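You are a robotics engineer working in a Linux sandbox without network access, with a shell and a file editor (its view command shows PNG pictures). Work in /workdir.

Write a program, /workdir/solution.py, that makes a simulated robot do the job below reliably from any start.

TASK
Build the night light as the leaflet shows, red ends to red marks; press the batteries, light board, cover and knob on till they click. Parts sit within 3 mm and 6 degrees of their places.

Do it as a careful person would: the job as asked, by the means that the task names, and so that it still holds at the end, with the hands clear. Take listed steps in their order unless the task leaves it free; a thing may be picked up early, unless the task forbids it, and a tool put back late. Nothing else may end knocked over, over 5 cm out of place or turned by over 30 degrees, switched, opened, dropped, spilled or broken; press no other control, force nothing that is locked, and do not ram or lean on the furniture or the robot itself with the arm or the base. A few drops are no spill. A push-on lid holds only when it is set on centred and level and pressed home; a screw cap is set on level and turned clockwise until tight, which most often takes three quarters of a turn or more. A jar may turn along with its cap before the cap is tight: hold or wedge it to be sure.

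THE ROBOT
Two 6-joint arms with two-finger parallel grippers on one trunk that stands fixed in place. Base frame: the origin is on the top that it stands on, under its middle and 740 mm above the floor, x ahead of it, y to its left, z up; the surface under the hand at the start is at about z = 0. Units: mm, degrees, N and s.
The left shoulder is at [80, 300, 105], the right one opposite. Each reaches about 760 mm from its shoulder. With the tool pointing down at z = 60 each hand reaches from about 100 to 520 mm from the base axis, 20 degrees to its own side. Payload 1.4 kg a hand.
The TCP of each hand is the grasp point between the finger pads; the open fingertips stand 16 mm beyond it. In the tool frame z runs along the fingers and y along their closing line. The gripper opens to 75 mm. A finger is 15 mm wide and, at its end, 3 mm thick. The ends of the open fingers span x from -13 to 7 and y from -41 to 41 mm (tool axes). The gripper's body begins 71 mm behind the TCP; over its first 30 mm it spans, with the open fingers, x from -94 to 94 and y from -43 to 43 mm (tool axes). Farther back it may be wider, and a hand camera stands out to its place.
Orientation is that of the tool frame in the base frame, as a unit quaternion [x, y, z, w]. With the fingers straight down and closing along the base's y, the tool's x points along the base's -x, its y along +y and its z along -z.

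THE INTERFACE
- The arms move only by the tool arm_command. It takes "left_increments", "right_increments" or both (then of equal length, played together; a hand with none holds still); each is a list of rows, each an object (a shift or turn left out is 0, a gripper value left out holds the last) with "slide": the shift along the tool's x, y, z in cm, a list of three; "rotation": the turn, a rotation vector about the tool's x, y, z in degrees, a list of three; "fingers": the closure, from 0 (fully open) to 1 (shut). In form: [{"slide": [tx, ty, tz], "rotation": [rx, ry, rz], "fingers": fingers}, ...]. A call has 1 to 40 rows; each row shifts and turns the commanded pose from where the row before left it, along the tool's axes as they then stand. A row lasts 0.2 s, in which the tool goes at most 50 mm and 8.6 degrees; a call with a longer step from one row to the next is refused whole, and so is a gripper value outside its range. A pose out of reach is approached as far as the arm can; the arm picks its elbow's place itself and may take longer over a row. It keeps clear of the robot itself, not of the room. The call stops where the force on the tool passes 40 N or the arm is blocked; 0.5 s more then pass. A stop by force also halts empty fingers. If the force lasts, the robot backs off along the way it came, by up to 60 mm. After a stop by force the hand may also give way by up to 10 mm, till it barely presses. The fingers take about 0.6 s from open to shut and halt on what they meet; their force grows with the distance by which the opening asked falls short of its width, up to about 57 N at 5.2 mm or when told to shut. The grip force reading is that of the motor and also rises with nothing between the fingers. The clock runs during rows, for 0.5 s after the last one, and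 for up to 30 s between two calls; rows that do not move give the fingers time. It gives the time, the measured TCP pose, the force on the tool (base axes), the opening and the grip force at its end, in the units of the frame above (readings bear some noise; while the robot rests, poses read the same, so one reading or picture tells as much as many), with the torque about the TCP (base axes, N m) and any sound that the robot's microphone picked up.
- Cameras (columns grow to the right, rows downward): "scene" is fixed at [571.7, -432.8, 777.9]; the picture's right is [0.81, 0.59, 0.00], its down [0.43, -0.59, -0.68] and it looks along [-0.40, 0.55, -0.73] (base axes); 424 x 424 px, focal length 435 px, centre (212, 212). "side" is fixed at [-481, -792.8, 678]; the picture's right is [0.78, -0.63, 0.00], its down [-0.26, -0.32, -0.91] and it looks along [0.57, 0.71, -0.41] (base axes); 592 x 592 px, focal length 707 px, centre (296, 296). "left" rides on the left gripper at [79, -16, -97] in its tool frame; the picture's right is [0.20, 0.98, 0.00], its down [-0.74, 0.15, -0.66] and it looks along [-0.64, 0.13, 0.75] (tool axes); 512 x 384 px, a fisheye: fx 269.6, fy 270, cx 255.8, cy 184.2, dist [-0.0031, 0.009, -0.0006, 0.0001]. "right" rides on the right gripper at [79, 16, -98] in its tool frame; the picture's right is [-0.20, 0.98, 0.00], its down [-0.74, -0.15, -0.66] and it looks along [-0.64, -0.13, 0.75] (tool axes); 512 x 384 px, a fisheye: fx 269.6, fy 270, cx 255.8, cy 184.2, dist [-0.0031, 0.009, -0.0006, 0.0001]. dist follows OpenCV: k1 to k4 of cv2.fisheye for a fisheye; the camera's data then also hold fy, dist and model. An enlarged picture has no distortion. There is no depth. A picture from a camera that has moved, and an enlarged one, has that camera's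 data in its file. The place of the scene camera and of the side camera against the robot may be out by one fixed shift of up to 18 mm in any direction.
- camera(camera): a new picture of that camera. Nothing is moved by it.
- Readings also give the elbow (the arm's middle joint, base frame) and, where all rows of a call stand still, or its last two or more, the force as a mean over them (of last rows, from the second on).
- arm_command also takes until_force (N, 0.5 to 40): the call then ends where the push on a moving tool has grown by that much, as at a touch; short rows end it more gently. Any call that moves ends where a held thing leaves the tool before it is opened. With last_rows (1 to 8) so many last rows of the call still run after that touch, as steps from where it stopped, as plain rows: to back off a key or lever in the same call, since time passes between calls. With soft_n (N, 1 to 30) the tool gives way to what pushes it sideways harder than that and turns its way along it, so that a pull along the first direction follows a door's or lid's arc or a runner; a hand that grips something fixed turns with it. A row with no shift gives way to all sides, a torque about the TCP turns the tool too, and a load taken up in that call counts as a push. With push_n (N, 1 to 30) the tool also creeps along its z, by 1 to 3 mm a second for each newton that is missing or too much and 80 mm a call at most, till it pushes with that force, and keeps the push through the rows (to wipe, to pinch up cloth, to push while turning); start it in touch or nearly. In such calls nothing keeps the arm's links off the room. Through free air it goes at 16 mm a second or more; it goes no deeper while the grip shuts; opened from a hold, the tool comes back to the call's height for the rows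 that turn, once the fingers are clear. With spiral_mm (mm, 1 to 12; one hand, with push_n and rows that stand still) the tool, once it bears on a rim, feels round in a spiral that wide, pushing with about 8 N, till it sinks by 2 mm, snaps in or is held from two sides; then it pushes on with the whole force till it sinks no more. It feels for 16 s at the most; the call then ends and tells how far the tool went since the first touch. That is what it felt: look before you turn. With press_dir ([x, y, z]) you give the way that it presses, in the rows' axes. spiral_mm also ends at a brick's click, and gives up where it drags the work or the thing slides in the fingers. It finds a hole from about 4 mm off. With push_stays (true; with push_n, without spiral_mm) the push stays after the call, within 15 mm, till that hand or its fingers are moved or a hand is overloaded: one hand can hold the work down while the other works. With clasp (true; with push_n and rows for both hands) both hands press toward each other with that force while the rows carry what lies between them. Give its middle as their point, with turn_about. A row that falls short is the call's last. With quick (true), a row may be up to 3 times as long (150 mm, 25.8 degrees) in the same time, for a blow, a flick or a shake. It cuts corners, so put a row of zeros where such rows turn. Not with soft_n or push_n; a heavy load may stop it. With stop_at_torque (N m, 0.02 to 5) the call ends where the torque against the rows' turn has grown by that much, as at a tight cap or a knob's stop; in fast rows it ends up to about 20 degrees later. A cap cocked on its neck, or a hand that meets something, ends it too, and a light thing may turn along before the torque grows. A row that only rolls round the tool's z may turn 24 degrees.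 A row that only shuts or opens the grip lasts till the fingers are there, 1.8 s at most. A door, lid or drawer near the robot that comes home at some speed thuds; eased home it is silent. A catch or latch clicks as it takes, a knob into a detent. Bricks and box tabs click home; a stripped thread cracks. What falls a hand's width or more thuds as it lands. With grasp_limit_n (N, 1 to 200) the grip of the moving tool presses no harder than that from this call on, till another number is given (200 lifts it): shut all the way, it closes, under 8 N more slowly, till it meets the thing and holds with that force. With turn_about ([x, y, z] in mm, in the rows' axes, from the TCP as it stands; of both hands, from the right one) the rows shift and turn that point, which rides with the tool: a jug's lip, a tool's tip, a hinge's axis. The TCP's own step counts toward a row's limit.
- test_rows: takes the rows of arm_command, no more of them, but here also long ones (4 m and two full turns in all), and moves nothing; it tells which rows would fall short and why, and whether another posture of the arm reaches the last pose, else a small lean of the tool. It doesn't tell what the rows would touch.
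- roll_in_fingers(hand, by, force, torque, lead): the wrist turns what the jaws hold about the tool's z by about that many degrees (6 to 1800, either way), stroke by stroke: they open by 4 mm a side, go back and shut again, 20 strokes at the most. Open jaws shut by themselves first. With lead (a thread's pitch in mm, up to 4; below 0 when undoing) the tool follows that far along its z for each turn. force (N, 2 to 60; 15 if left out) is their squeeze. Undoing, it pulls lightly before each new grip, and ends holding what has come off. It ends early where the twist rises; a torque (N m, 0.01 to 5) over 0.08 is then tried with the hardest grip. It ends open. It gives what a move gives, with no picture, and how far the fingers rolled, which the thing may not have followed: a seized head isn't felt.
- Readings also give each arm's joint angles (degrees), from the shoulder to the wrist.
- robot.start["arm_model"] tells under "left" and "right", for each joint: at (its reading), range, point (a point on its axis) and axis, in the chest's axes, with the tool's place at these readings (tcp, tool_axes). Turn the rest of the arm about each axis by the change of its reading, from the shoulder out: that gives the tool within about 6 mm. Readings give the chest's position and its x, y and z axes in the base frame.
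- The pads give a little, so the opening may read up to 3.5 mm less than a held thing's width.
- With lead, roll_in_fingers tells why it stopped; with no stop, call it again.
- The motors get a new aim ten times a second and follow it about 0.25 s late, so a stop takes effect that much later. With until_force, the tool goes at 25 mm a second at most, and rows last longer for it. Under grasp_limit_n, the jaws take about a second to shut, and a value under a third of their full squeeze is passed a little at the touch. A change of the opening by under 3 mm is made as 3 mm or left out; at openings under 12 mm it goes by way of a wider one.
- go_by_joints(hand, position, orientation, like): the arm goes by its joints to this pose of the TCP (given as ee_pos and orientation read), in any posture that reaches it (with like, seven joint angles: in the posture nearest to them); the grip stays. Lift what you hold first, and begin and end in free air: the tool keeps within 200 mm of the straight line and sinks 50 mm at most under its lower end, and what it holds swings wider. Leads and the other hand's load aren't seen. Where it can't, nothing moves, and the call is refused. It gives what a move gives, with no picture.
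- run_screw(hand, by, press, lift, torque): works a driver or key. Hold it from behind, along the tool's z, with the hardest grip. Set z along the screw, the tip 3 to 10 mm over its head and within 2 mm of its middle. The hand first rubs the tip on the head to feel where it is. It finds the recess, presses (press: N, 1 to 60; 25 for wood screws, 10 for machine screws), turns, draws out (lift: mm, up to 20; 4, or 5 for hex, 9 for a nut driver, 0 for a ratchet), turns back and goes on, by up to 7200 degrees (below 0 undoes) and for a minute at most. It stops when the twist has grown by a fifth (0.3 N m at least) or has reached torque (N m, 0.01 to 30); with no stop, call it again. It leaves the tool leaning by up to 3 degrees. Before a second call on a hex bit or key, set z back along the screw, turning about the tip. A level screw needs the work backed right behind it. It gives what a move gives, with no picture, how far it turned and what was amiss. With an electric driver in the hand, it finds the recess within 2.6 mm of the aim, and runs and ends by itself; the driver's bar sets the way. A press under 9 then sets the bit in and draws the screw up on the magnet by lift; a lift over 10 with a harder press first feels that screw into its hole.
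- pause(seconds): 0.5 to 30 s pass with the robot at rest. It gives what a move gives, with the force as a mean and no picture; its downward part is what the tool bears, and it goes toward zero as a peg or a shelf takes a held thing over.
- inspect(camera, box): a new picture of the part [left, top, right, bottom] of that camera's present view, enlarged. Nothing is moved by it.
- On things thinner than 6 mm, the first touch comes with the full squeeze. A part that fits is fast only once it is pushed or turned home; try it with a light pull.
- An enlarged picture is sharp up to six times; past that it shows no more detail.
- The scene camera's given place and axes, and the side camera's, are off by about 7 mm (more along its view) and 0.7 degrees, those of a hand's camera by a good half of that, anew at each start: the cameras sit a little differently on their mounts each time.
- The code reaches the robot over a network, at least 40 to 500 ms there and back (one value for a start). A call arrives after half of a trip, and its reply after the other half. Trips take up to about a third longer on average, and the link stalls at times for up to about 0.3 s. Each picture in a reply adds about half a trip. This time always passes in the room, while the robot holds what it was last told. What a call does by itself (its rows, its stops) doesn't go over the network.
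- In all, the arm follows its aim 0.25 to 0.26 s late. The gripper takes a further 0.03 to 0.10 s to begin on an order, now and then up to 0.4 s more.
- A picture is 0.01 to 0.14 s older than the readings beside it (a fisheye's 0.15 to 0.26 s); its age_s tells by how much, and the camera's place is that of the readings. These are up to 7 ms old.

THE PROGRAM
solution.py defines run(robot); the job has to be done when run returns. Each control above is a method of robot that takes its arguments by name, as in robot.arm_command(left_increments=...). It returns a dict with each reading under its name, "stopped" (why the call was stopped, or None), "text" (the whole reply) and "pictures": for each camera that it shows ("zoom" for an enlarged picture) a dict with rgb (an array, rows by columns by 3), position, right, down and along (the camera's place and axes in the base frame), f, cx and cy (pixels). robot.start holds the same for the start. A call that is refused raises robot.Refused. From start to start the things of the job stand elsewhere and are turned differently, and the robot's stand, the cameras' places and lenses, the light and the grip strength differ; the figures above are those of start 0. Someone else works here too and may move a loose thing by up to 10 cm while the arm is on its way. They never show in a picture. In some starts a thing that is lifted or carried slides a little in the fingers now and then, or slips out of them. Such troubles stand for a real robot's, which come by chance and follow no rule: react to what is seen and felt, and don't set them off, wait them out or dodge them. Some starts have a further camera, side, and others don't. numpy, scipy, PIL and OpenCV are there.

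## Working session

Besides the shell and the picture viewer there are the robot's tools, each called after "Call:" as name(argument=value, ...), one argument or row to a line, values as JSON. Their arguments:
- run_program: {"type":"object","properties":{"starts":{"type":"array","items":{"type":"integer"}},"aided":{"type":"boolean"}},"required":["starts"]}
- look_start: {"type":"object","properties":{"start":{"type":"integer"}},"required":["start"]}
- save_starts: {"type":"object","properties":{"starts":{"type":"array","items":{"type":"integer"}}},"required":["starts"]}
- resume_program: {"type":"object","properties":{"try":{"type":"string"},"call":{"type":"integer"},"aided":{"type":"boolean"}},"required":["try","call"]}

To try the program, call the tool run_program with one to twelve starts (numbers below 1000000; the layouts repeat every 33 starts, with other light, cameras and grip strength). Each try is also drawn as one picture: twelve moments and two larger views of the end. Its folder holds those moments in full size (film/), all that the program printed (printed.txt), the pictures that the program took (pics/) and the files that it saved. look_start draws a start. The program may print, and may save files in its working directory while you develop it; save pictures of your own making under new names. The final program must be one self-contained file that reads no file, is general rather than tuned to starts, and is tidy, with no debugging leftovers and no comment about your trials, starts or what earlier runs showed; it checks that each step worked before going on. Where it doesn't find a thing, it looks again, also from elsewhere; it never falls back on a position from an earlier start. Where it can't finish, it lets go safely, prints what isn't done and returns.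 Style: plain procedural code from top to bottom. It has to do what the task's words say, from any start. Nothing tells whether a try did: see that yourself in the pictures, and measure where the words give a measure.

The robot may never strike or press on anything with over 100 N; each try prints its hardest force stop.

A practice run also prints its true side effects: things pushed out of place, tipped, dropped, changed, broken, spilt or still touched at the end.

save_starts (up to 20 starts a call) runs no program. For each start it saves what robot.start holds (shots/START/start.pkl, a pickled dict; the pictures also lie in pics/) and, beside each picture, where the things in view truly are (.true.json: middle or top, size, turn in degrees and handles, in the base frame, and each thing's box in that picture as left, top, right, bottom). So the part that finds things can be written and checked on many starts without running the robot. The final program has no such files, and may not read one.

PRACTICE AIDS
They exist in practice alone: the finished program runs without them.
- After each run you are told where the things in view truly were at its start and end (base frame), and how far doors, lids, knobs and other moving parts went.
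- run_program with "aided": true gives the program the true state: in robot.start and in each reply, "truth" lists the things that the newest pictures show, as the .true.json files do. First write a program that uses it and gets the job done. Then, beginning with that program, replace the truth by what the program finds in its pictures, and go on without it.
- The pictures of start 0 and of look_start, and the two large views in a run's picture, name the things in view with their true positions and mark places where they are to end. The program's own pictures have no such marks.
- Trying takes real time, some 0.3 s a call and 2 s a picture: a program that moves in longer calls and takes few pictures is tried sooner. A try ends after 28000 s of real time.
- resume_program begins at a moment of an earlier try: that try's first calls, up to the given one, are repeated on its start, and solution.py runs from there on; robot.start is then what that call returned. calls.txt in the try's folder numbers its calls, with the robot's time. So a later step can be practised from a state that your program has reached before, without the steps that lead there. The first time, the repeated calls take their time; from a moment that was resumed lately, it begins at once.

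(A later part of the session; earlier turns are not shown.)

```bash
cd /workdir && cat lib/50_room.py lib/55_motion.py lib/57_looking.py
```

```text
# ---------------------------------------------------------------- keeping clear

def along(T, start, end, radius, count):
    """A row of balls (x, y, z, radius) fixed to the frames T."""
    centres = apply(T, np.linspace(start, end, count))
    return np.concatenate([centres, np.full(centres.shape[:-1] + (1,), float(radius))], -1)


def hand_balls(hand, opening):
    """Balls (x, y, z, radius) that cover the hand, in the tool's frame."""
    finger = ((14, -3.5, 4.5, 1.5, 2), (8, -9, 4, 2.2, 2.5), (2, -14, 3.5, 2.6, 3), (-5, -20, 3, 3.3, 4),
              (-13, -26, 2, 4.4, 5), (-24, -35, 0, 7, 8), (-36, -45, -2, 10, 11), (-52, -80, -5, 14, 17))
    balls = [(x, side * (opening / 2 + y), z, r) for z, x0, x1, y, r in finger for x in np.linspace(x0, x1, 3) for side in (-1, 1)]
    balls += [(x, y, -78, 25) for x in (-76, -44, -12) for y in (-27, 27)] + [(-44, 0, -112, 38), (-44, 0, -145, 38)]
    return np.array(balls + [(x, -SIDE[hand] * y, z, r) for x, y, z, r in ((84, 16, -106, 25), (52, 8, -114, 16), (20, 0, -120, 18))])


def load_balls(name, grip):
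    """Small balls along the edges of a held thing, in the tool's frame."""
    points = MODELS[name]["points"]
    low, high = points.min(0), points.max(0)
    grid = box(*(np.linspace(a, b, 2 + int((b - a) / 35)) for a, b in zip(low, high)))
    return np.c_[apply(grip, grid), np.ones(len(grid))]


def body_balls(job, hand, q, balls):
    """At the joint angles q: the balls of the upper arm, and those of the rest of the arm with the given tool balls."""
    upper, fore, wrist, housing, tool = true_frames(arm_errors(job, hand), q, hand)
    centres = apply(tool, balls[:, :3])
    outer = [np.concatenate([centres, np.broadcast_to(balls[:, 3:], centres.shape[:-1] + (1,))], -1),
             along(wrist, (0, 0, 0), (-25, 0, WRIST), 55, 2), along(fore, (-45, 0, 20), (-10, 0, FORE - 50), 48, 5)]
    return along(upper, (0, 0, 0), (0, 0, UPPER), 48, 6), np.concatenate(outer, -2)


def robot_balls(job, hand, parked=False):
    """Balls that cover the other arm, the pole between the arms and their feet."""
    other = OTHER[hand]
    balls = [*body_balls(job, other, PARKED[other] if parked else job["arms"][other]["q"], hand_balls(other, 75)[36:]),
             along(np.eye(4), (0, 0, 20), (0, 0, 60), 58, 2), along(np.eye(4), (-15, 0, 80), (-165, 0, 600), 36, 14)]
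    return np.vstack(balls + [along(FOOT[h], (0, 0, -80), (0, 0, -20), 50, 3) for h in SIDE])


def surroundings(job, hand, without=None, parked=False):
    """What an arm has to keep clear of, without one thing if so told, and with the other arm where it is or parked."""
    shapes = [(BULK[name], T) for name, T in thing_poses(job).items() if name != without] + [(PLATE, FOOT[h] @ shift(z=-105)) for h in SIDE]
    planes = [model["planes"] @ inv(T) for model, T in shapes]
    unknown = [name for name in BULK if name not in (*thing_poses(job), "rest", *(arm["holds"] for arm in job["arms"].values()))]
    floor = max([BULK[name]["points"][:, 2].max() + 8 for name in unknown], default=0.0)
    starts = np.cumsum([0] + [len(p) for p in planes])
    return {"planes": np.vstack(planes).astype(np.float32), "balls": robot_balls(job, hand, parked),
            "first": np.concatenate([start + model["first"] for start, (model, _) in zip(starts, shapes)]),
            "bounds": ConvexHull(job["known ground"]).equations, "floor": floor}


def clearance(job, hand, q, balls, room):
    """Least distance between the arm and the room at each of the joint angles q."""
    upper, outer = body_balls(job, hand, q, balls)
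    centres, radii, n = outer[..., :3], outer[..., 3], len(balls)
    outside = centres.astype(np.float32) @ room["planes"][:, :3].T + room["planes"][:, 3]
    free = np.maximum.reduceat(outside, room["first"], axis=-1).min(-1)
    free = np.minimum(free, WALL_GAP - (centres[..., :2] @ room["bounds"][:, :2].T + room["bounds"][:, 2]).max(-1))
    free = np.minimum(free, centres[..., 2] - np.minimum(room["floor"], 140 + np.maximum(centres[..., 0] - 60, 0)) + 1.5 * (radii < 3.5))
    squares = np.sum(centres ** 2, -1)[..., None] + np.sum(room["balls"][:, :3] ** 2, -1) - 2 * centres @ room["balls"][:, :3].T
    free = np.minimum(free, (np.sqrt(np.abs(squares)) - room["balls"][:, 3]).min(-1))
    own = length(centres[..., :n, None, :] - upper[..., None, :, :3]) - upper[..., None, :, 3]
    free[..., :n] = np.minimum(free[..., :n], own.min(-1))
    return (free - radii).min(-1)


PLATE = model_of([(box((-40, 40), (-102, 102), (0, 12)), "dark")])
OTHER = {"left": "right", "right": "left"}
WALL_GAP = 175.0


def escape(job, hand, q, balls, room):
    """Small steps that lead from the joint angles q out of a narrow place."""
    steps, free = [q], clearance(job, hand, q[None], balls, room)[0]
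    while free < 24 and len(steps) < 14:
        tool = frames(steps[-1], hand)[-1]
        out = np.array([0, 0, 1]) - tool[:3, 2]
        ways = np.vstack([(0, 0, 1), -tool[:3, 2], out, job["random"].normal(0.4 * out, 1, (100, 3))])
        turns = job["random"].normal(0, 1.2, (len(ways), 6)) * (0, 0, 0, 1, 1, 1) * (np.arange(len(ways)) > 2)[:, None]
        ways = 9 * ways / length(ways)[:, None]
        q = solve_joints(shift(*ways.T) @ tool @ nudge(turns), hand)
        after = clearance(job, hand, q, balls, room)
        fit = (joint_room(q) > min(1.5, joint_room(steps[-1]))) & (after > free - 0.5)
        if not fit.any():
            break
        best = np.where(fit, after + 0.15 * ways @ out, -np.inf).argmax()
        steps, free = steps + [q[best]], after[best]
    return steps


def route(job, hand, goal, balls, room):
    """Joint angles to pass on the way to the goal, or None where no clear way is found."""
    out, into = (escape(job, hand, q, balls, room) for q in (job["arms"][hand]["q"], goal))
    stops = way_between(job, hand, out[-1], into[-1], balls, room)
    return stops and out[1:] + stops + into[-2::-1]


def way_between(job, hand, start, goal, balls, room):
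    """Grow a tree of clear moves from either end till the two meet, then cut the corners."""
    random, ends = job["random"], clearance(job, hand, np.array([start, goal]), balls, room)

    def toward(a, b, margin):
        """The clear part of the straight way from a to b, and whether that is all of it."""
        q = np.linspace(a, b, 2 + int(np.abs((b - a) * JOINT_TRAVEL).sum() / 16))
        near = [end - 1.0 + 0.08 * np.abs((q - p) * JOINT_TRAVEL).sum(-1) for end, p in zip(ends, (start, goal))]
        need = np.minimum(margin, np.minimum(*near))
        for k in range(1, len(q), 12):
            blocked = clearance(job, hand, q[k:k + 12], balls, room) < need[k:k + 12]
            if blocked.any():
                return q[:k + blocked.argmax()], False
        return q, True

    def nearest(tree, q):
        return tree[length((np.array([way[-1] for way in tree]) - q) * JOINT_TRAVEL).argmin()]

    trees, aim = ([[start]], [[goal]]), goal
    for n, margin in enumerate(np.linspace(22, 12, 700)):
        way = nearest(trees[n % 2], aim)
        clear, _ = toward(way[-1], aim, margin)
        way = way + [clear[len(clear) * 3 // 4]]
        other = nearest(trees[1 - n % 2], way[-1])
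        if toward(way[-1], other[-1], margin)[1]:
            break
        trees[n % 2].append(way)
        aim = start + random.uniform(-0.2, 1.2, 6) * (goal - start) + random.normal(0, 1, 6) * random.uniform(4, 30)
        aim = np.clip(aim + random.uniform(0, 1) * (PARKED[hand] - aim) * (0, 1, 1, 1, 1, 0), *(JOINT_RANGE + [[3], [-3]]))
    else:
        return None
    stops = way + other[::-1] if n % 2 == 0 else other + way[::-1]
    for _ in range(3):
        points = [q for a, b in zip(stops, stops[1:]) for q in np.linspace(a, b, 3, endpoint=False)][::-1]
        stops = stops[-1:]
        while points:
            last = next((k for k in range(len(points) - 1, 0, -1) if toward(stops[-1], points[k], margin)[1]), 0)
            stops, points = stops + [points[last]], points[last + 1:]
        if len(stops) == 2:
            return [goal]
    return stops[-2::-1]


JOINT_TRAVEL = np.array([6.5, 6.5, 6.0, 4.5, 3.0, 2.0])
PARKED = {hand: np.array([8 * side, -35, 88, 80, 0, 0]) for hand, side in SIDE.items()}


# ---------------------------------------------------------------- moving

FRICTION = 0.18
STIFFNESS = np.array([80, 80, 80, 10, 10, 10])


class Trouble(Exception):
    """The job cannot be finished."""


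class Setback(Exception):
    """A step did not work; it is to be planned anew."""


def read_pose(reply, hand):
    return pose(Rotation.from_quat(reply[hand + "_orientation"]).as_matrix(), reply[hand + "_ee_pos"])


def take_readings(job, reply):
    for hand, arm in job["arms"].items():
        arm["read"] = read_pose(reply, hand)
        arm["q"] = solve_joints(arm["read"], hand)
        arm["opening"] = reply[hand + "_opening"]
        arm["force"] = np.array(reply.get(hand + "_mean force", reply[hand + "_force"]))
    job["clicks"] += any(sound in str(reply.get("heard")) for sound in ("snap", "click"))


def send(job, hand, joints, opening=None, **options):
    """Command the arm through these joint angles. Gives why it stopped, or None."""
    arm = job["arms"][hand]
    poses = frames(np.vstack([arm["aim"], joints]), hand)[-1]
    rows = [{"slide": (step[:3] / 10).tolist(), "rotation": step[3:].tolist()} for step in gap(poses[:-1], poses[1:]).round(6)]
    if opening is not None:
        rows[0]["fingers"] = float(np.clip(1 - opening / 75, 0, 1))
    for k in range(0, len(rows), 40):
        reply = job["robot"].arm_command(**{hand + "_increments": rows[k:k + 40]}, **options)
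        take_readings(job, reply)
        arm["aim"] = arm["q"] if reply["stopped"] else joints[min(k + 40, len(rows)) - 1]
        SAY(job, '  STOPPED', reply["stopped"], arm["opening"], only=reply["stopped"])
        if arm["holds"] and arm["opening"] < 0.4 * arm["width"]:
            name, arm["holds"] = arm["holds"], None
            job["last seen"][name] = (tool_pose(job, hand) @ arm["grip"])[:3, 3]
            raise Setback("the " + name + " slipped out of the fingers")
        if reply["stopped"]:
            return reply["stopped"]
    return None


def learn_droop(arm, moved):
    """In free air a joint trails its aim by its droop, and by its friction in the way that it moved."""
    lag = arm["aim"] - arm["q"]
    droop = arm["droop"] + 0.6 * ramp(np.abs(moved), 0.1, 0.3) * (lag - FRICTION * np.sign(moved) - arm["droop"])
    arm["droop"] = np.clip(np.clip(droop, lag - 1.5 * FRICTION, lag + 1.5 * FRICTION), -2.5, 2.5)


def glide(job, hand, goal, stride=10.0, free=True, opening=None, **options):
    """Move the tool straight to a true pose, by at most stride mm a row."""
    arm, start = job["arms"][hand], tool_pose(job, hand)
    step, before = gap(start, goal), arm["q"]
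    count = int(max(length(step[:3]) / stride, length(step[3:]) / 3)) + 1
    path = true_joints(arm_errors(job, hand), start @ nudge(step * np.arange(1, count + 1)[:, None] / count), hand)
    path += arm["droop"] + FRICTION * np.clip((path - before) / 0.25, -1, 1)
    lead = np.linspace(arm["aim"], path[0], 2 + int(np.abs(path[0] - arm["aim"]).max() / 3))[1:-1]
    stopped = send(job, hand, np.vstack([lead, path, path[-1], path[-1]]), opening, **options)
    if free and not stopped:
        learn_droop(arm, arm["q"] - before)
    return stopped


def settle(job, hand, goal, within=0.7, point=(0, 0, 0), tries=5):
    """Steer by the readings until a point of the tool is where it is at the true pose goal."""
    for _ in range(tries):
        miss = gap(tool_pose(job, hand) @ shift(*point), goal @ shift(*point))
        if length(miss[:3]) < within and length(miss[3:]) < 0.8:
            return True
        glide(job, hand, goal)
    SAY(job, '    unsettled', miss)
    return False


def swing(job, hand, stops, stride=35.0, **options):
    """Move by the joints through these stops. Tells whether the arm got there."""
    arm, joints = job["arms"][hand], []
    q = arm["aim"]
    for stop in np.array(stops) + arm["droop"]:
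        path = frames(np.linspace(q, stop, 41), hand)[-1]
        steps = gap(path[:-1], path[1:])
        count = int(1.5 * 40 * max(length(steps[:, :3]).max() / stride, length(steps[:, 3:]).max() / 8)) + 1
        ease = np.arange(1, count + 1) / count
        joints += list(q + (stop - q) * (ease ** 2 * (3 - 2 * ease))[:, None])
        moved, q = stop - q, stop
    if send(job, hand, np.array(joints + joints[-1:]), **options):
        return False
    if np.abs(arm["aim"] - arm["q"]).max() > 4:
        arm["aim"] = arm["q"]
        return False
    learn_droop(arm, moved / 5)
    return True


def arm_balls(job, hand, opening=None):
    """Balls that cover a hand and what it holds."""
    arm = job["arms"][hand]
    balls = hand_balls(hand, max(arm["opening"], opening or 0))
    return np.vstack([balls, load_balls(arm["holds"], arm["grip"])]) if arm["holds"] else balls


def travel(job, hand, goal, opening=None):
    """Go round whatever is in the way to the joint angles goal. Tells whether the arm got there."""
    for _ in range(3):
        stops = route(job, hand, goal, arm_balls(job, hand, opening), surroundings(job, hand))
        if stops and swing(job, hand, stops, 25.0 if job["arms"][hand]["holds"] else 40.0, opening=opening):
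            return True
    return False


def park(job, hand):
    return length(job["arms"][hand]["q"] - PARKED[hand]) < 3 or travel(job, hand, PARKED[hand])


def set_fingers(job, hand, opening, **options):
    send(job, hand, [job["arms"][hand]["aim"]] * 3, opening, **options)


def yielding(job, hand, force, point):
    """By how many degrees the aims of the joints must lead them to press with this force at a point of the tool."""
    places = (frames(job["arms"][hand]["q"] + 0.01 * np.eye(7, 6, -1), hand)[-1] @ shift(*point))[:, :3, 3]
    levers = (places[1:] - places[0]) / np.radians(0.01) / 1000
    return np.degrees(levers @ force / STIFFNESS)


# ---------------------------------------------------------------- looking with a hand's camera

def zoom(job, hand, points, rim=10.0):
    """An enlarged picture that holds these points of the camera's frame, as far as they are in view."""
    lens = job["arms"][hand]["lens"]
    uv = project(lens, points)
    low, high = np.clip(uv.min(0) - rim, 0, lens["size"]), np.clip(uv.max(0) + rim, 0, lens["size"])
    side = np.clip(max(high - low), 56, 300)
    corner = np.clip((low + high - side) / 2, 0, lens["size"] - side)
    reply = job["robot"].inspect(camera=hand, box=[int(v) for v in (*corner, *(corner + side))])
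    pic = prepare(reply["pictures"]["zoom"], job["arms"][hand]["tone"])
    pic["hand"] = model_of(hand_solids(job["arms"][hand]["opening"])), inv(job["arms"][hand]["mount"])
    return pic


def in_sight(job, hand, pic, but):
    """The shapes that the hand's camera may show, in its frame, save the named ones."""
    arm, back = job["arms"][hand], inv(camera_pose(job, hand))
    things = {name: back @ T for name, T in thing_poses(job).items()}
    if arm["holds"]:
        things[arm["holds"]] = inv(arm["mount"]) @ arm["grip"]
    scene = [pic["hand"]]
    for name, T in things.items():
        uv = project(pic, apply(T, BULK[name]["points"]))
        if name not in but and T[2, 3] > 0 and (uv.max(0) > 0).all() and (uv.min(0) < pic["size"]).all():
            scene.append((MODELS[name], T))
    return scene


def pixel_doubt(pic, model, T, doubt):
    """By how many pixels the outline may be off."""
    corners = box(*zip(model["points"].min(0), model["points"].max(0)))
    moves = apply(T @ nudge(np.linalg.cholesky(doubt).T), corners)
    return float(np.median(length(length(project(pic, moves) - project(pic, apply(T, corners))).T)))


def fit_near(pic, model, T, doubt, others):
    """Fit a shape that is expected at T."""
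    off = pixel_doubt(pic, model, T, doubt)
    wide = doubt * 4 + spread(0.5, 0.3)
    fits = [fit_pose(pic, model, T, wide, others, reaches=(14, 10, 8, 5, 4, 3) if off > 3 else (8, 6, 4, 3))]
    if off > 6 or fits[0]["share"] < 0.7:
        start = match_colours(pic, model, T, others, min(3 * off + 10, 150))[1]
        fits.append(fit_pose(pic, model, start, wide, others, T, (18, 14, 10, 8, 5, 4, 3, 3)))
    return max(fits, key=lambda fit: fit["share"] * fit["count"] ** 0.3)


def sighted(fit):
    return fit["share"] > 0.55 and fit["count"] >= 20


def observe(job, hand, name):
    """Look at a thing where it is expected and take in what is seen. Tells whether it was there, or close by."""
    renew_left_over(job, hand)
    T, slopes = predict(job, hand, name, job["state"])
    doubt = slopes @ job["doubt"] @ slopes.T + play_of(job, name)
    model = whole(job, name) if name == "rack" else MODELS[name]
    pic = zoom(job, hand, apply(T, model["points"]), 8 + 2 * pixel_doubt(job["arms"][hand]["lens"], model, T, doubt))
    others = in_sight(job, hand, pic, [part for part in MODELS if name in (part, anchor_of(job, part)[0] if name == "rack" else part)])
    fit = fit_near(pic, model, T, doubt, others)
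    seen = sighted(fit) and believe(job, hand, name, fit, 30)
    if sighted(fit) and not seen and name in job["anchors"]:
        SAY(job, '  MOVED?', name, fit["oddness"])
        loosen(job, name, 15, 10)
        seen = believe(job, hand, name, fit)
    TRACE(job, "observe" if seen else "UNSEEN", model, pic, T, fit, others, name)
    return seen


def observe_held(job, hand):
    """See how a thing sits in the fingers. Tells whether it was made out."""
    arm = job["arms"][hand]
    name, T = arm["holds"], inv(arm["mount"]) @ arm["grip"]
    pic = zoom(job, hand, apply(T, MODELS[name]["points"]), 16)
    others = in_sight(job, hand, pic, [name])
    for mm, degrees in ((1, 1.5), (5, 6)):
        doubt = spread(mm, (0.1 if name in BATTERIES else degrees, degrees, 0.1 if name == "knob" else degrees))
        fit = fit_near(pic, MODELS[name], T, doubt, others)
        TRACE(job, "held", MODELS[name], pic, T, fit, others, name)
        if sighted(fit):
            arm["grip"] = arm["mount"] @ fit["pose"]
            return True
    return False


def find_mount(job, hand):
    """Find where the camera truly sits on the hand from the outline of the fingers at three openings."""
    arm = job["arms"][hand]
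    T, doubt = inv(arm["mount"]), spread(4.5, 0.4)
    for opening in (45, 15, 75):
        set_fingers(job, hand, opening)
        pic = zoom(job, hand, apply(T, box((-20, 6), (-opening / 2 - 12, opening / 2 + 12), (-35, 16))), 18)
        model, _ = pic["hand"]
        body = [(model_of([(box((-94, 20), (-80, 80), (-92, -50)), "dark")]), T)]
        fit = fit_pose(pic, model, T, doubt, body, reaches=(40, 30, 20, 14, 8, 5, 4, 3))
        TRACE(job, "mount", model, pic, T, fit, body, "hand")
        if fit["share"] > 0.7:
            T, doubt = fit["pose"], fit["doubt"] + spread(0.1, 0.02)
    arm["mount"] = inv(T)
    return doubt[0, 0] < 1


def view_quality(job, hand, q, points, distance):
    """From 0 to 1: how well the hand's camera shows each point from each of the joint angles q."""
    arm = job["arms"][hand]
    camera = true_frames(arm_errors(job, hand), q, hand)[-1] @ arm["mount"]
    local = apply(inv(camera), points)
    uv, far = project(arm["lens"], local), length(local)
    framed = ramp(uv[..., 1], 8, 30) * ramp(uv[..., 1], 165, 140) * ramp(np.abs(uv[..., 0] - 256), 235, 190)
    if arm["holds"]:
        grid = np.stack(np.meshgrid(*(np.arange(0, n, 8) for n in arm["lens"]["size"])), -1)
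        met = cast_rays(BULK[arm["holds"]], inv(arm["mount"]) @ arm["grip"], rays(arm["lens"], grid).reshape(-1, 3))[1]
        framed *= sample((met < 0).reshape(grid.shape[:2]).astype(np.float32), uv / 8)
    steep = ramp((camera[:, 2, 3:] - points[:, 2]) / far, 0.35, 0.7)
    return framed * steep / (1 + ((far - distance) / distance) ** 2 * np.where(far > distance, 2.0, 4.0))


def choose_view(job, hand, points, weights, distance, unlike=None):
    """Go where the hand's camera shows most of the weighted points. Gives how well it shows each, or None."""
    arm, random = job["arms"][hand], job["random"]
    count = 5000
    targets = points[random.choice(len(points), count, p=weights / weights.sum())]
    aims = turn(Z, random.uniform(-180, 180, count)) @ turn(X, random.uniform(0, 55, count)) @ turn(Z, random.uniform(-180, 180, count))
    cameras = shift(*targets.T) @ aims @ DOWN @ shift(z=-distance * random.uniform(0.7, 1.8, count)) @ turn(X, -21)
    q = np.vstack([true_joints(arm_errors(job, hand), cameras @ inv(arm["mount"]), hand),
                   random.uniform((-110, -55, 40, 20, -35, -100), (110, 45, 140, 84, 35, 100), (count, 6))])
    q = q[joint_room(q) > 4]
    score = view_quality(job, hand, q, targets[:150], distance).mean(1) / (1 + length((q - arm["q"]) * JOINT_TRAVEL) / 1500)
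    if unlike is not None:
        eyes = (frames(q, hand)[-1] @ arm["mount"])[:, :3, 3]
        score *= ramp(length(eyes - unlike), 40, 140)
    room, balls = surroundings(job, hand), arm_balls(job, hand)
    order, tries = np.argsort(-score)[:min(1500, np.count_nonzero(score))], 0
    for some in np.split(order, range(100, len(order), 100)):
        for k in some[clearance(job, hand, q[some], balls, room) > 25][:2]:
            if travel(job, hand, q[k]):
                return view_quality(job, hand, q[k][None], points, distance)[0]
            tries += 1
        if tries > 4:
            break
    return None
```

```bash
cd /workdir && cat lib/58_search.py lib/60_grips.py; cat devlib/wrap.py build.sh
```

```text
# ---------------------------------------------------------------- finding things

# What gives a thing away from afar: the colours of a patch, its middle in the thing's frame, and its size.
MARKS = {"base": (("dark",), (0, 0, 16), 32), "cover": (("wood",), (0, 0, 32), 32), "rack": (tuple(PANELS.values()), (0, 0, 45), 32),
         "rest": (("brown",), (0, 0, 3), 20), **{name: (("cell",), (-7, 0, 0), 6) for name in BATTERIES},
         "board": (("red",), (-33, 0, 14), 6), "knob": (("dark",), (0, 0, 10), 7)}
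GROUND = box(np.arange(-160, 801, 40), np.arange(-840, 841, 40), (0,))
FROM_FOOT = {hand: length(GROUND[:, :2] - FOOT[hand][:2, 3]) for hand in SIDE}


def mask_known(job, hand, pic, without=()):
    """Mark the pixels that show the robot or a known thing, so that nothing is sought there."""
    camera, arm = camera_pose(job, hand), job["arms"][hand]
    uv = np.stack(np.meshgrid(*(np.arange(0, n, 4) + 1.5 for n in pic["size"])), -1)
    directions = rays(pic, uv).reshape(-1, 3)
    scene = [pic["hand"]] + [(BULK[name], inv(camera) @ T) for name, T in thing_poses(job).items() if name not in without]
    scene += [(PLATE, inv(camera) @ FOOT[h] @ shift(z=-105)) for h in SIDE]
    scene += [(BULK[arm["holds"]], inv(arm["mount"]) @ arm["grip"])] if arm["holds"] else []
    hidden = colours_along(scene, directions)[1] >= 0
    upper, outer = body_balls(job, hand, arm["q"], np.zeros((0, 4)))
    balls = np.vstack([robot_balls(job, hand), upper, outer[2:]])
    centres = apply(inv(camera), balls[:, :3])
    hidden |= (directions @ centres.T > np.sqrt(np.maximum(np.sum(centres ** 2, 1) - (0.85 * balls[:, 3]) ** 2, 0))).any(1)
    hidden |= directions[:, 2] < 0.55
    hidden = cv2.dilate(hidden.reshape(uv.shape[:2]).astype(np.float32), np.ones((3, 3)))
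    pic["open"] = 1 - cv2.resize(hidden, pic["rgb"].shape[1::-1], interpolation=cv2.INTER_NEAREST)


def overview(job, hand):
    pic = prepare(job["robot"].camera(camera=hand)["pictures"][hand], job["arms"][hand]["tone"])
    pic["hand"] = model_of(hand_solids(job["arms"][hand]["opening"])), inv(job["arms"][hand]["mount"])
    return pic


def marks_in(job, hand, pic, name):
    """Where the picture shows something like a thing: the score of the match and the pose on the table, best first."""
    (colours, middle, size), camera = MARKS[name], camera_pose(job, hand)
    cell, height = max(2.5, size / 4), height_of(job, name) + middle[2]
    x, y = np.meshgrid(np.arange(-180, 820, cell), np.arange(-860, 860, cell))
    points = np.stack([x, y, 0 * x + height], -1)
    uv = project(pic, apply(inv(camera), points))
    seen = inside(pic, uv) * sample(pic["open"], uv)
    like = seen * sample(sum(colour_map(pic, NAMES.index(colour), 1) for colour in colours), uv)
    near, far = (cv2.GaussianBlur(like, (0, 0), k * size / cell) / (cv2.GaussianBlur(seen, (0, 0), k * size / cell) + 0.1) for k in (1, 2.5))
    clear = (near - far) * (length(points - camera[:3, 3]) < 800)
    peaks = (clear == cv2.dilate(clear, np.ones((7, 7)))) & (clear > 0.06)
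    model, others, marks = whole(job, name), in_sight(job, hand, pic, [name]), []
    turns = turn(Z, np.arange(0, 1 if name == "knob" else 360, 15)) @ shift(*-np.array(middle))
    for point in points[peaks][np.argsort(-clear[peaks])[:12 if name == "knob" else 4]]:
        reach = (4 + 0.6 * size) * pic["f"] / length(point - camera[:3, 3])
        matches = [match_colours(pic, model, T, others, reach) for T in inv(camera) @ shift(*point) @ turns]
        best = int(np.argmax([score for score, _ in matches]))
        ray = camera[:3, :3] @ apply(matches[best][1], middle)
        marks.append((matches[best][0], shift(*camera[:3, 3] + ray * (height - camera[2, 3]) / ray[2]) @ turns[best]))
    return sorted(marks, key=lambda mark: -mark[0])


def height_of(job, name):
    """How high the origin of a loose thing's frame is over the table."""
    return 7.4 if name in BATTERIES else PLACES[name][1][2, 3] if name == "cover" and "base" in job["fitted"] else 0.0


def lying_doubt(name, mm, degrees):
    """Covariance of a thing that lies somewhere on the table; a battery's end may be propped up."""
    if name in BATTERIES:
        return spread((mm, mm, 1.2), (0.2, 3, degrees))
    return spread((mm, mm, 0.3), (0.25, 0.25, 0.1 if name == "knob" else degrees))


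def make_out(job, hand, name, guess):
    """Take a closer look at what may be a thing at the pose guess. Tells whether it is; then it is known from now on."""
    model, back = whole(job, name), inv(camera_pose(job, hand))
    pic = zoom(job, hand, apply(back @ guess, model["points"]), 14)
    others, fits = in_sight(job, hand, pic, [name]), []
    corners = apply(back @ guess, BULK[name]["points"])
    hidden = colours_along(others, corners / length(corners)[:, None])[0] < length(corners) - 30
    if np.mean(inside(pic, project(pic, corners)) & ~hidden) < 0.8:
        return False
    for angle in (0,) if name == "knob" else (0, -12, 12, 180, 168, 192):
        expect(job, name, guess @ turn(Z, angle), lying_doubt(name, 8, 6))
        T, slopes = predict(job, hand, name, job["state"])
        fit = fit_near(pic, model, T, slopes @ job["doubt"] @ slopes.T, others)
        fits.append({**fit, "match": match_colours(pic, model, fit["pose"], others, 2)[0], "angle": angle})
    fit = max(fits, key=lambda fit: fit["share"] * fit["match"])
    expect(job, name, guess @ turn(Z, fit["angle"]), lying_doubt(name, 60, 30))
    found = sighted(fit) and fit["share"] > 0.7 and fit["match"] > 0.2 and believe(job, hand, name, fit)
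    TRACE(job, "found %.2f %s" % (fit["match"], found), model, pic, back @ guess, fit, others, name)
    if found:
        job["known ground"] = np.vstack([job["known ground"], thing_pose(job, name)[:2, 3]])
    else:
        forget(job, name)
    return found


def see_leaflet(job, hand, pic):
    """Find the leaflet in a hand's picture, or make its place more certain."""
    mask_known(job, hand, pic, ["leaflet"])
    camera = camera_pose(job, hand)
    if "leaflet" in job["anchors"]:
        T, score = refine_leaflet(pic, inv(camera) @ thing_pose(job, "leaflet"), 18.0, 5.0, job["random"])
    else:
        T, score = spot_leaflet(pic, camera, job["random"])
    SAY(job, '  leaflet', hand, '%.2f' % score, (camera @ T)[:3, 3])
    if score < 0.65:
        return False
    if "leaflet" not in job["anchors"]:
        place_leaflet(job, camera @ T)
    return believe(job, hand, "leaflet", {"pose": T, "step": np.zeros(6), "noise": spread(6, 1.5)})


def place_leaflet(job, T):
    expect(job, "leaflet", shift(*T[:2, 3]) @ turn(Z, np.degrees(np.arctan2(T[1, 0], T[0, 0]))), lying_doubt("leaflet", 25, 4))
    job["known ground"] = np.vstack([job["known ground"], T[:2, 3]])


def find_leaflet(job):
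    """Try the fixed cameras for the leaflet."""
    for camera in ("scene", "side"):
        if camera in job["robot"].start["pictures"] and "leaflet" not in job["anchors"]:
            pic = prepare(job["robot"].camera(camera=camera)["pictures"][camera])
            T, score = spot_leaflet(pic, pic["camera"], job["random"])
            SAY(job, '  leaflet', camera, '%.2f' % score, (pic["camera"] @ T)[:3, 3])
            if score > 0.65:
                place_leaflet(job, pic["camera"] @ T)


def around(spot, radius):
    return np.exp(-0.5 * (length(GROUND[:, :2] - spot[:2]) / radius) ** 2)


def likely_ground(job):
    """Weights for where things may lie: within reach, and in front of the leaflet."""
    weights = ramp(np.minimum(*FROM_FOOT.values()), 760, 450) * ramp(GROUND[:, 0], -200, 100)
    if "leaflet" in job["anchors"]:
        leaflet = thing_pose(job, "leaflet")
        x, y, _ = apply(inv(leaflet), GROUND).T
        weights *= (0.03 + around(apply(leaflet, (0, -330, 0)), 280)) * ((np.abs(x) > 220) | (y < -110))
    return weights + 1e-6


def search(job, names, last_seen=None, looks=20):
    """Look over the table from place after place till the things are found. Tells whether they were."""
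    weights = {name: likely_ground(job) * (1 if last_seen is None else 0.003 + around(last_seen, 80)) for name in names}
    for _ in range(looks):
        missing = [name for name in names if name not in job["anchors"]]
        if not missing:
            break
        wanted = sum(weights[name] / weights[name].sum() for name in missing)
        hand = max(SIDE, key=lambda h: wanted @ ramp(FROM_FOOT[h], 750, 300) * job["random"].uniform(0.6, 1))
        park(job, OTHER[hand])
        aimed = choose_view(job, hand, GROUND, wanted, 400 if last_seen is None else 300)
        if aimed is None:
            continue
        renew_left_over(job, hand)
        pic = overview(job, hand)
        for name in missing:
            weights[name] *= 1 - 0.4 * aimed
            if name == "leaflet":
                see_leaflet(job, hand, pic)
                continue
            mask_known(job, hand, pic)
            local, size = apply(inv(camera_pose(job, hand)), GROUND), 10 + MARKS[name][2]
            uv = project(pic, local)
            shown = inside(pic, uv, size) * sample(cv2.erode(pic["open"], np.ones((size, size))), uv[None])[0]
            weights[name] *= 1 - 0.8 * shown * ramp(length(local), 800, 500)
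            for score, guess in marks_in(job, hand, pic, name)[:2]:
                SAY(job, '  mark', name, guess[:2, 3], '%.2f' % score)
                if score > 0.2 and make_out(job, hand, name, guess):
                    break
                weights[name] *= 1 + MARKS[name][2] / 7 * ramp(score, 0.1, 0.3) * around(guess[:3, 3], 60)
    return all(name in job["anchors"] for name in names)


def look_at(job, hand, name, distance=230, unlike=None):
    """Go where the hand's camera shows a known thing, and observe it."""
    points = MODELS[name]["points"]
    corners = apply(thing_pose(job, name), box(*zip(points.min(0), points.max(0))))
    if choose_view(job, hand, corners, np.ones(8), distance, unlike) is None:
        return False
    if name == "leaflet":
        renew_left_over(job, hand)
        return see_leaflet(job, hand, overview(job, hand))
    return observe(job, hand, name)


def nearer_hand(T):
    return "left" if T[1, 3] > 0 else "right"


def survey(job):
    """Find all the things on the table."""
    find_leaflet(job)
    if not search(job, ["leaflet"]):
        raise Trouble("the leaflet was not found")
    search(job, [name for name in MARKS if name != "rest"])
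    search(job, ["rest"], looks=4)
    any(look_at(job, nearer_hand(thing_pose(job, "leaflet")), "leaflet", 450) for _ in range(3))


# ---------------------------------------------------------------- choosing a grip

def grip_pose(x, y, tip, heading, pitch):
    """The tool in a part's frame: fingertips down to the height tip over (x, y), pitched about their closing line."""
    tool = turn(Z, heading) @ DOWN @ turn(Y, pitch)
    lowest = apply(tool, [(-5, 0, 16), (6, 0, 16), (-17, 0, 2)])[:, 2].min()
    pad = apply(tool, (0, 0, 11))
    return shift(x - pad[0], y - pad[1], tip - lowest) @ tool


def grips_of(name):
    """The ways to hold a part: the tool's pose in its frame, the width there, a cost, and whether it can be fitted so."""
    pitches, steepest = np.arange(-60, 36, 5.0), 35
    if name in BATTERIES:
        spots = [(x, 0, -5.3, heading, 14.2, abs(x) * 2, x == 0) for x in (0, -12, 12) for heading in (0, 180)]
        spots += [(0, 0, -5.3, heading, 50.0, 30, False) for heading in (90, -90)]
    elif name == "board":
        spots = [(x, 0, 4.5, heading, 36.0, abs(x), abs(x) < 15) for x in (0, -10, 10, -30, 30) for heading in (0, 180)]
    elif name == "cover":
        spots = [(x, 19, 33.5, heading, 49.4, abs(x), abs(x) < 15) for x in (0, -12, 12, -25, 25) for heading in (0, 180)]
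    elif name == "knob":
        spots = [(0, 0, 4.0, 0, 21.8, 0, True)]
    else:
        pitches, steepest = np.arange(-75, 76, 5.0), 75
        tips = {"wave": ((0, 32), (30, 32)), "hill": ((35, 55),), "mountain": ((0, 78), (36, 76)),
                "sun": ((0, 105), (20, 96), (28, 96), (50, 66))}[name]
        spots = [(x, 0, tip, 0, 4.0, abs(x) * 0.3, True) for offset, tip in tips for x in sorted({offset, -offset})]
    return [{"tool": grip_pose(x, y, tip, heading, pitch), "width": width, "cost": cost + 0.4 * abs(pitch) + 0.01 * pitch ** 2,
             "fits": fits and abs(pitch) <= steepest} for x, y, tip, heading, width, cost, fits in spots for pitch in pitches]


def stances_of(name, purpose):
    """How the hand may be turned about a part to "take", "fit" or "lay" it: the turns, what they add to its height, their costs.

    A turn either leaves the part as it looks, or leans it by what it will put up with."""
    spins = np.arange(0, 360, 15) if name == "knob" else (0, 180) if name in PANELS else (0,)
    if name in PANELS:
        leans, lift, cost = (0, -2.5, 2.5), 0.0, 8.0
    elif name in BATTERIES:
        leans, lift, cost = (0, -10, 10, -20, 20, -30, 30), 0.17 * (purpose == "take"), 1.0
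    else:
        leans, lift, cost = (0, -6, 6, -12, 12) if purpose == "take" and name == "board" else (0,), 0.25, 4.0
    spins, leans = (v.ravel() for v in np.meshgrid(spins, leans))
    return turn(Z, spins) @ turn(X, leans), lift * np.abs(leans), cost * np.abs(leans)


GRIPS = {name: grips_of(name) for name in PLACES}
RISE = {"first battery": 38, "second battery": 38, "board": 30, "cover": 55, "knob": 28, **{name: 20 for name in PANELS}}
PLAY = {"take": 12, "fit": 7, "lay": 8}
UNFIT = -1000.0


def rate_grips(job, hand, name, where, grips, purpose):
    """How well the hand gets to each grip on the part at the pose where, and straight up from there.

    Gives for each grip a score (UNFIT where it does not), and the turn and lift of its best stance."""
    turns, lifts, costs = stances_of(name, purpose)
    tools = shift(z=lifts) @ where @ turns @ np.array([grip["tool"] for grip in grips])[:, None]
    q = true_joints(arm_errors(job, hand), shift(z=RISE[name] * np.array([0, 0.5, 1]))[:, None, None] @ tools, hand)
    reach = joint_room(q).min(0)
    score = np.full(reach.shape, UNFIT)
    room = surroundings(job, hand, name, parked=True)
    widths = np.array([grip["width"] for grip in grips])[:, None]
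    for width in np.unique(widths):
        fit = (widths == width) & (reach > 1.5)
        if fit.any():
            balls = hand_balls(hand, min(75, width + PLAY[purpose]))
            free = clearance(job, hand, q[:, fit], balls, room).min(0)
            wide = clearance(job, hand, q[:, fit], balls[30:], room).min(0)
            score[fit] = np.where(free > -0.5, 3 * np.minimum(wide, 12) + 4 * np.minimum(reach[fit], 8) + 5 * np.minimum(free, 1), UNFIT)
    best = (score - costs).argmax(1)
    return (score - costs).max(1), turns[best], lifts[best]


def best_pick(job, name, where, at_place):
    """The best way to take a part from the pose where. at_place rates, for each hand, every grip at the part's place."""
    picks = []
    for hand in SIDE:
        scores, turns, lifts = rate_grips(job, hand, name, where, GRIPS[name], "take")
        scores += np.maximum(at_place[hand], UNFIT if name in PANELS else REGRIP) - [grip["cost"] for grip in GRIPS[name]]
        k = scores.argmax()
        picks.append({"hand": hand, "grip": GRIPS[name][k], "turn": turns[k], "lift": lifts[k], "score": scores[k],
                      "direct": at_place[hand][k] > REGRIP})
    return max(picks, key=lambda pick: pick["score"])


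REGRIP = -70.0


def rate_place(job, name):
    fits = [grip["fits"] for grip in GRIPS[name]]
    return {hand: np.where(fits, rate_grips(job, hand, name, place_of(job, name), GRIPS[name], "fit")[0], UNFIT) for hand in SIDE}


def choose_halt(job, hand, name, grip):
    """A free spot on the table where the hand can lay the part that it holds, to take it anew: its pose there, and the turn."""
    random, at_place, room = job["random"], rate_place(job, name), surroundings(job, hand)
    spots = GROUND + random.uniform(-20, 20, GROUND.shape) * (1, 1, 0)
    free = np.maximum.reduceat((spots + (0, 0, 5)) @ room["planes"][:, :3].T + room["planes"][:, 3], room["first"], axis=1).min(1)
    free = np.minimum(free, length(spots[:, :2]) - 60) - length(BULK[name]["points"][:, :2]).max()
    fitter = max(SIDE, key=lambda h: at_place[h].max())
    weights = ramp(free, 0, 50) * ((spots[:, :2] @ room["bounds"][:, :2].T + room["bounds"][:, 2]).max(1) < 20) * (spots[:, 0] > 60)
    weights = weights * np.prod([ramp(FROM_FOOT[h], 120, 220) * ramp(FROM_FOOT[h], 540, 380) for h in (hand, fitter)], 0)
    best = UNFIT / 2, None, None
    for n, spot in enumerate(spots[random.choice(len(spots), 150, p=(weights + 1e-9) / (weights + 1e-9).sum())]):
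        T = shift(*spot[:2], height_of(job, name)) @ turn(Z, random.uniform(-180, 180))
        (score,), (like,), _ = rate_grips(job, hand, name, T, [grip], "lay")
        if score > 0 and weights.max() > 0:
            score += best_pick(job, name, T, at_place)["score"] - 0.03 * length(spot - tool_pose(job, hand)[:3, 3])
            best = max(best, (score, T, like), key=lambda halt: halt[0])
        if best[0] > 200 - 2 * n:
            break
    return best[1:]




# ---------------------------------------------------------------- development wrapper
import pickle, time, traceback, sys
np.set_printoptions(precision=1, suppress=True, linewidth=200)
TRUE = {'lamp base': 'base', 'slotted cover': 'cover', 'panel rack': 'rack', 'light board': 'board', 'battery': 'first battery', 'dimmer knob': 'knob', 'battery rest': 'rest', 'leaflet': 'leaflet', **{p + ' panel': p for p in PANELS}}
SAID = open('said.txt', 'w')
DEV = {'n': 0, 'traces': []}
def true_pose(t):
    return shift(*t['centre'][:2], t['foot_top_z'][0] + (7.1 if t['name'] == 'battery' else 0)) @ turn(Z, t['yaw'])
class Logged:
    def __init__(self, robot):
        self.r = robot; self.log = []; self.start = robot.start; self.Refused = robot.Refused; self.calls = 0; self.last = robot.start
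        self.log.append(('start', {}, self.strip(robot.start), 0))
    def strip(self, r):
        d = {k: v for k, v in r.items() if k != 'pictures'}
        d['pictures'] = {k: {a: b for a, b in p.items() if a != 'rgb'} for k, p in r.get('pictures', {}).items()}
        return d
    def __getattr__(self, name):
        f = getattr(self.r, name)
        def call(**kw):
            t = time.time()
            r = f(**kw)
            self.calls += 1; self.last = r
            self.log.append((name, kw, self.strip(r), time.time() - t))
            return r
        return call
def SAY(job, *a, only=True):
    if not only: return
    r = job['robot']
    t = [e[2]['time_s'] for e in r.log[-8:] if 'time_s' in e[2]]
    print('[%d %.0fs]' % (r.calls, t[-1] if t else -1), *a, file=SAID, flush=True)
def overlay(pic, model, poses, others):
    im = cv2.cvtColor(np.ascontiguousarray(pic['rgb']), cv2.COLOR_RGB2BGR)
    for T, c in poses:
        try:
            s = outline_samples(pic, model, T, others, 6.0)
            for u, v in project(pic, apply(T, s['P'])): cv2.circle(im, (int(round(u * 8)), int(round(v * 8))), 6, c, -1, cv2.LINE_AA, 3)
        except Exception: pass
    return im
def TRACE(job, tag, model, pic, T, fit, others, label):
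    DEV['n'] += 1
    SAY(job, '  #%d %s %s share %.2f n %d odd %.0f moved' % (DEV['n'], tag, label, fit['share'], fit['count'], fit.get('oddness', -1)), gap(T, fit['pose']))
    im = overlay(pic, model, [(T, (255, 0, 255)), (fit['pose'], (0, 255, 0))], others)
    cv2.putText(im, '%d %s %s %.2f' % (DEV['n'], tag, label, fit['share']), (4, 16), 0, 0.55, (0, 255, 255), 2)
    cv2.imwrite('t%03d.jpg' % DEV['n'], im, [cv2.IMWRITE_JPEG_QUALITY, 80])
    DEV['traces'].append({'n': DEV['n'], 'call': job['robot'].calls, 'tag': tag, 'name': label, 'T': T, 'fit': fit, 'q': {h: a['q'] for h, a in job['arms'].items()},
                          'mount': {h: a['mount'] for h, a in job['arms'].items()}, 'tone': pic['tone'],
                          'others': [(next((k for k, m in MODELS.items() if m is o), 'hand'), P) for o, P in others],
                          'opening': {h: a['opening'] for h, a in job['arms'].items()}})
def KEEP(job, tag):
    DEV.setdefault('jobs', {})[(job['robot'].calls, tag)] = pickle.dumps({k: ({h: {a: ({x: y for x, y in b.items() if isinstance(x, str) and x not in ('rgb', 'feature', 'balanced')} if a == 'lens' else b) for a, b in arm.items()} for h, arm in v.items()} if k == 'arms' else v) for k, v in job.items() if k not in ('robot', 'fixed')})
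real_run = run
def run(robot):
    r = Logged(robot); t = time.process_time()
    try:
        real_run(r)
    except Exception:
        traceback.print_exc(file=sys.stdout)
    finally:
        print('calls', r.calls, 'cpu %.0f' % (time.process_time() - t))
        pickle.dump({'log': r.log, **DEV}, open('log.pkl', 'wb'))
#!/bin/bash
# build.sh dev [extra.py]  |  build.sh final
cd /workdir
if [ "$1" = final ]; then cat lib/*.py | grep -v -E '^\s*(TRACE|SAY|KEEP)\(' | cat -s > /tmp/s.py; python3 - <<'PY'
import re
s=''.join(open(f).read() for f in sorted(__import__('glob').glob('/workdir/lib/*.py')))
s=re.sub(r'^[ ]*(TRACE|SAY|KEEP)\(.*\n','',s,flags=re.M)
open('/workdir/solution.py','w').write(s.rstrip()+'\n')
PY
else cat lib/*.py $2 devlib/wrap.py > solution.py; fi
python3 -m py_compile solution.py && wc -l solution.py
```

```bash
cd /workdir && ls runs/015_start48 | head -30; grep -E "SETBACK|STOPPED|MOVED|UNSEEN|unsettled|=====|halt|pressed|down|closed" runs/015_start48/said.txt | cut -c1-200
```

```text
calls.txt
film
film.png
log.pkl
pics
printed.txt
said.txt
solution.py
t001.jpg
t002.jpg
t003.jpg
t004.jpg
t005.jpg
t006.jpg
t007.jpg
t008.jpg
t009.jpg
t010.jpg
t011.jpg
t012.jpg
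t013.jpg
t014.jpg
t015.jpg
t016.jpg
t017.jpg
t018.jpg
t019.jpg
t020.jpg
t021.jpg
t022.jpg
[38 60s] ===== first battery left score 141 True pitch 10
[49 84s]     unsettled [ 0.1 -0.7  1.2 -0.  -0.   0.1]
[50 86s] closed first battery 12.9 [ 0.3 -1.2  1.   0.2  0.   0.1]
[51 88s]   STOPPED stopped in row 6 (left hand): the held thing left the tool; the commanded pose is now the measured one 0.0
[51 88s] SETBACK the first battery slipped out of the fingers
[54 91s] ===== first battery left score 141 True pitch 10
[59 102s] closed first battery 12.9 [ 0.2 -0.5  0.9  0.1  0.2  0.2]
[73 122s]     unsettled [ 0.7  0.5  0.7  0.1  0.1 -0.2]
[74 124s] down first battery (0, 0) [-0.5  0.2  4.7 -0.4  0.3 -0. ] [0.7 0.1 1.6]
[76 129s]   pressed 11 True
[81 136s] ===== second battery left score -79 False pitch 45
[89 150s]     unsettled [0.8 0.8 0.6 0.  0.1 0. ]
[90 151s] closed second battery 12.2 [ 1.   1.1 -0.1 -0.1  0.2 -0.1]
[92 154s] halt second battery [508.8 322.9   7.4]
[100 173s] ===== second battery left score 134 True pitch 20
[107 185s] closed second battery 12.6 [-0.9 -0.2  0.   0.3  0.1 -0.1]
[119 203s]     unsettled [ 0.3  0.4 -0.7 -0.1 -0.1 -0.1]
[120 206s] down second battery (0, 0) [-0.4  0.   5.6 -0.  -0.  -0. ] [0.6 0.7 2.7]
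[122 210s]   pressed 11 True
[127 217s] ===== board left score -125 False pitch 45
[134 228s] closed board 35.4 [ 0.4  0.3 -0.8  0.  -0.  -0. ]
[136 231s] halt board [290.  125.3   0. ]
[144 251s] ===== board left score 133 True pitch 0
[148 260s] closed board 35.0 [-1.4 -0.1 -0.7  0.  -0.3 -0.1]
[159 275s] down board (0, 0) [ 0.   0.1  2.5 -0.2  0.2 -0.1] [-0.2  0.1  2.2]
[162 282s]   pressed 16 True
[167 288s] ===== cover left score 141 True pitch 10
[173 305s] closed cover 49.0 [-0.1 -0.2  0.2  0.   0.1 -0.1]
[176 311s]   STOPPED stopped in row 10 (left hand): the held thing left the tool; the commanded pose is now the measured one 0.0
[176 311s] SETBACK the cover slipped out of the fingers
[179 313s] ===== cover left score 141 True pitch 10
[185 324s] closed cover 49.0 [-0.  -0.1 -0.1  0.3  0.  -0.1]
[193 345s] down cover (0, 0) [ 0.8 -0.6  1.   0.  -0.1 -0. ] [ 0.  -0.3  3.2]
[196 351s]   pressed 16 True
[201 359s] ===== knob left score 146 True pitch 0
[205 370s] closed knob 20.4 [ 0.2  0.2  0.4  0.1 -0.1  0.2]
[215 390s] down knob (0, 0) [-0.7  0.3  1.8  0.1  0.1  0.1] [0.4 0.3 2.4]
[217 394s]   pressed 11 True
[222 401s]   #65 UNSEEN knob share 0.40 n 53 odd -1 moved [ 1.5 -1.2  0.   0.4 -0.   4.5]
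[222 401s] ===== wave left score 138 True pitch 10
[226 411s] closed wave 3.4 [ 0.6  0.  -0.   0.1  0.  -0. ]
[240 434s]     unsettled [-0.3 -0.6 -0.  -0.  -0.  -0. ]
[241 437s] down wave (0, 0) [ 0.3  0.4 -0.3 -0.2  0.1  0.1] [ 1.8 -0.6  2.4]
[242 439s]   pressed 4 False
[247 446s] ===== hill left score 130 True pitch 10
[251 455s] closed hill 3.1 [-0.5 -0.1  0.2  0.2 -0.2  0.1]
[263 476s]     unsettled [ 0.1 -1.2  1.   0.3  0.1  0.1]
[264 479s] down hill (0, 0) [ 0.2  0.3  0.9  0.  -0.2  0.1] [ 2.  -0.7  3.2]
[265 481s]   pressed 4 False
[270 487s] ===== mountain left score 123 True pitch 20
[276 499s] closed mountain 3.1 [ 0.1  0.5 -0.7 -0.2  0.   0.2]
[286 519s] down mountain (0, 0) [ 0.2  0.5  0.9  0.2 -0.3  0.2] [-0.5  0.5  0.8]
[287 521s]   pressed 4 False
[292 527s] ===== sun left score 130 True pitch 25
[294 532s]   #85 UNSEEN sun share 0.34 n 47 odd -1 moved [ 0.2 -1.  -0.4  1.3  0.   0.1]
[301 555s] closed sun 3.4 [ 0.6  0.4 -0.5 -0.1 -0.2 -0. ]
[313 572s]     unsettled [-0.3  0.5  0.3  0.1 -0.1  0. ]
[314 575s] down sun (0, 0) [ 0.6 -0.2  0.3  0.2 -0.1 -0.2] [ 2.4 -0.8  1.9]
[315 577s]   pressed 4 False
[320 584s]   #93 UNSEEN sun share 0.28 n 32 odd -1 moved [-0.1  3.2  1.4  1.9  0.7 -3.6]
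```

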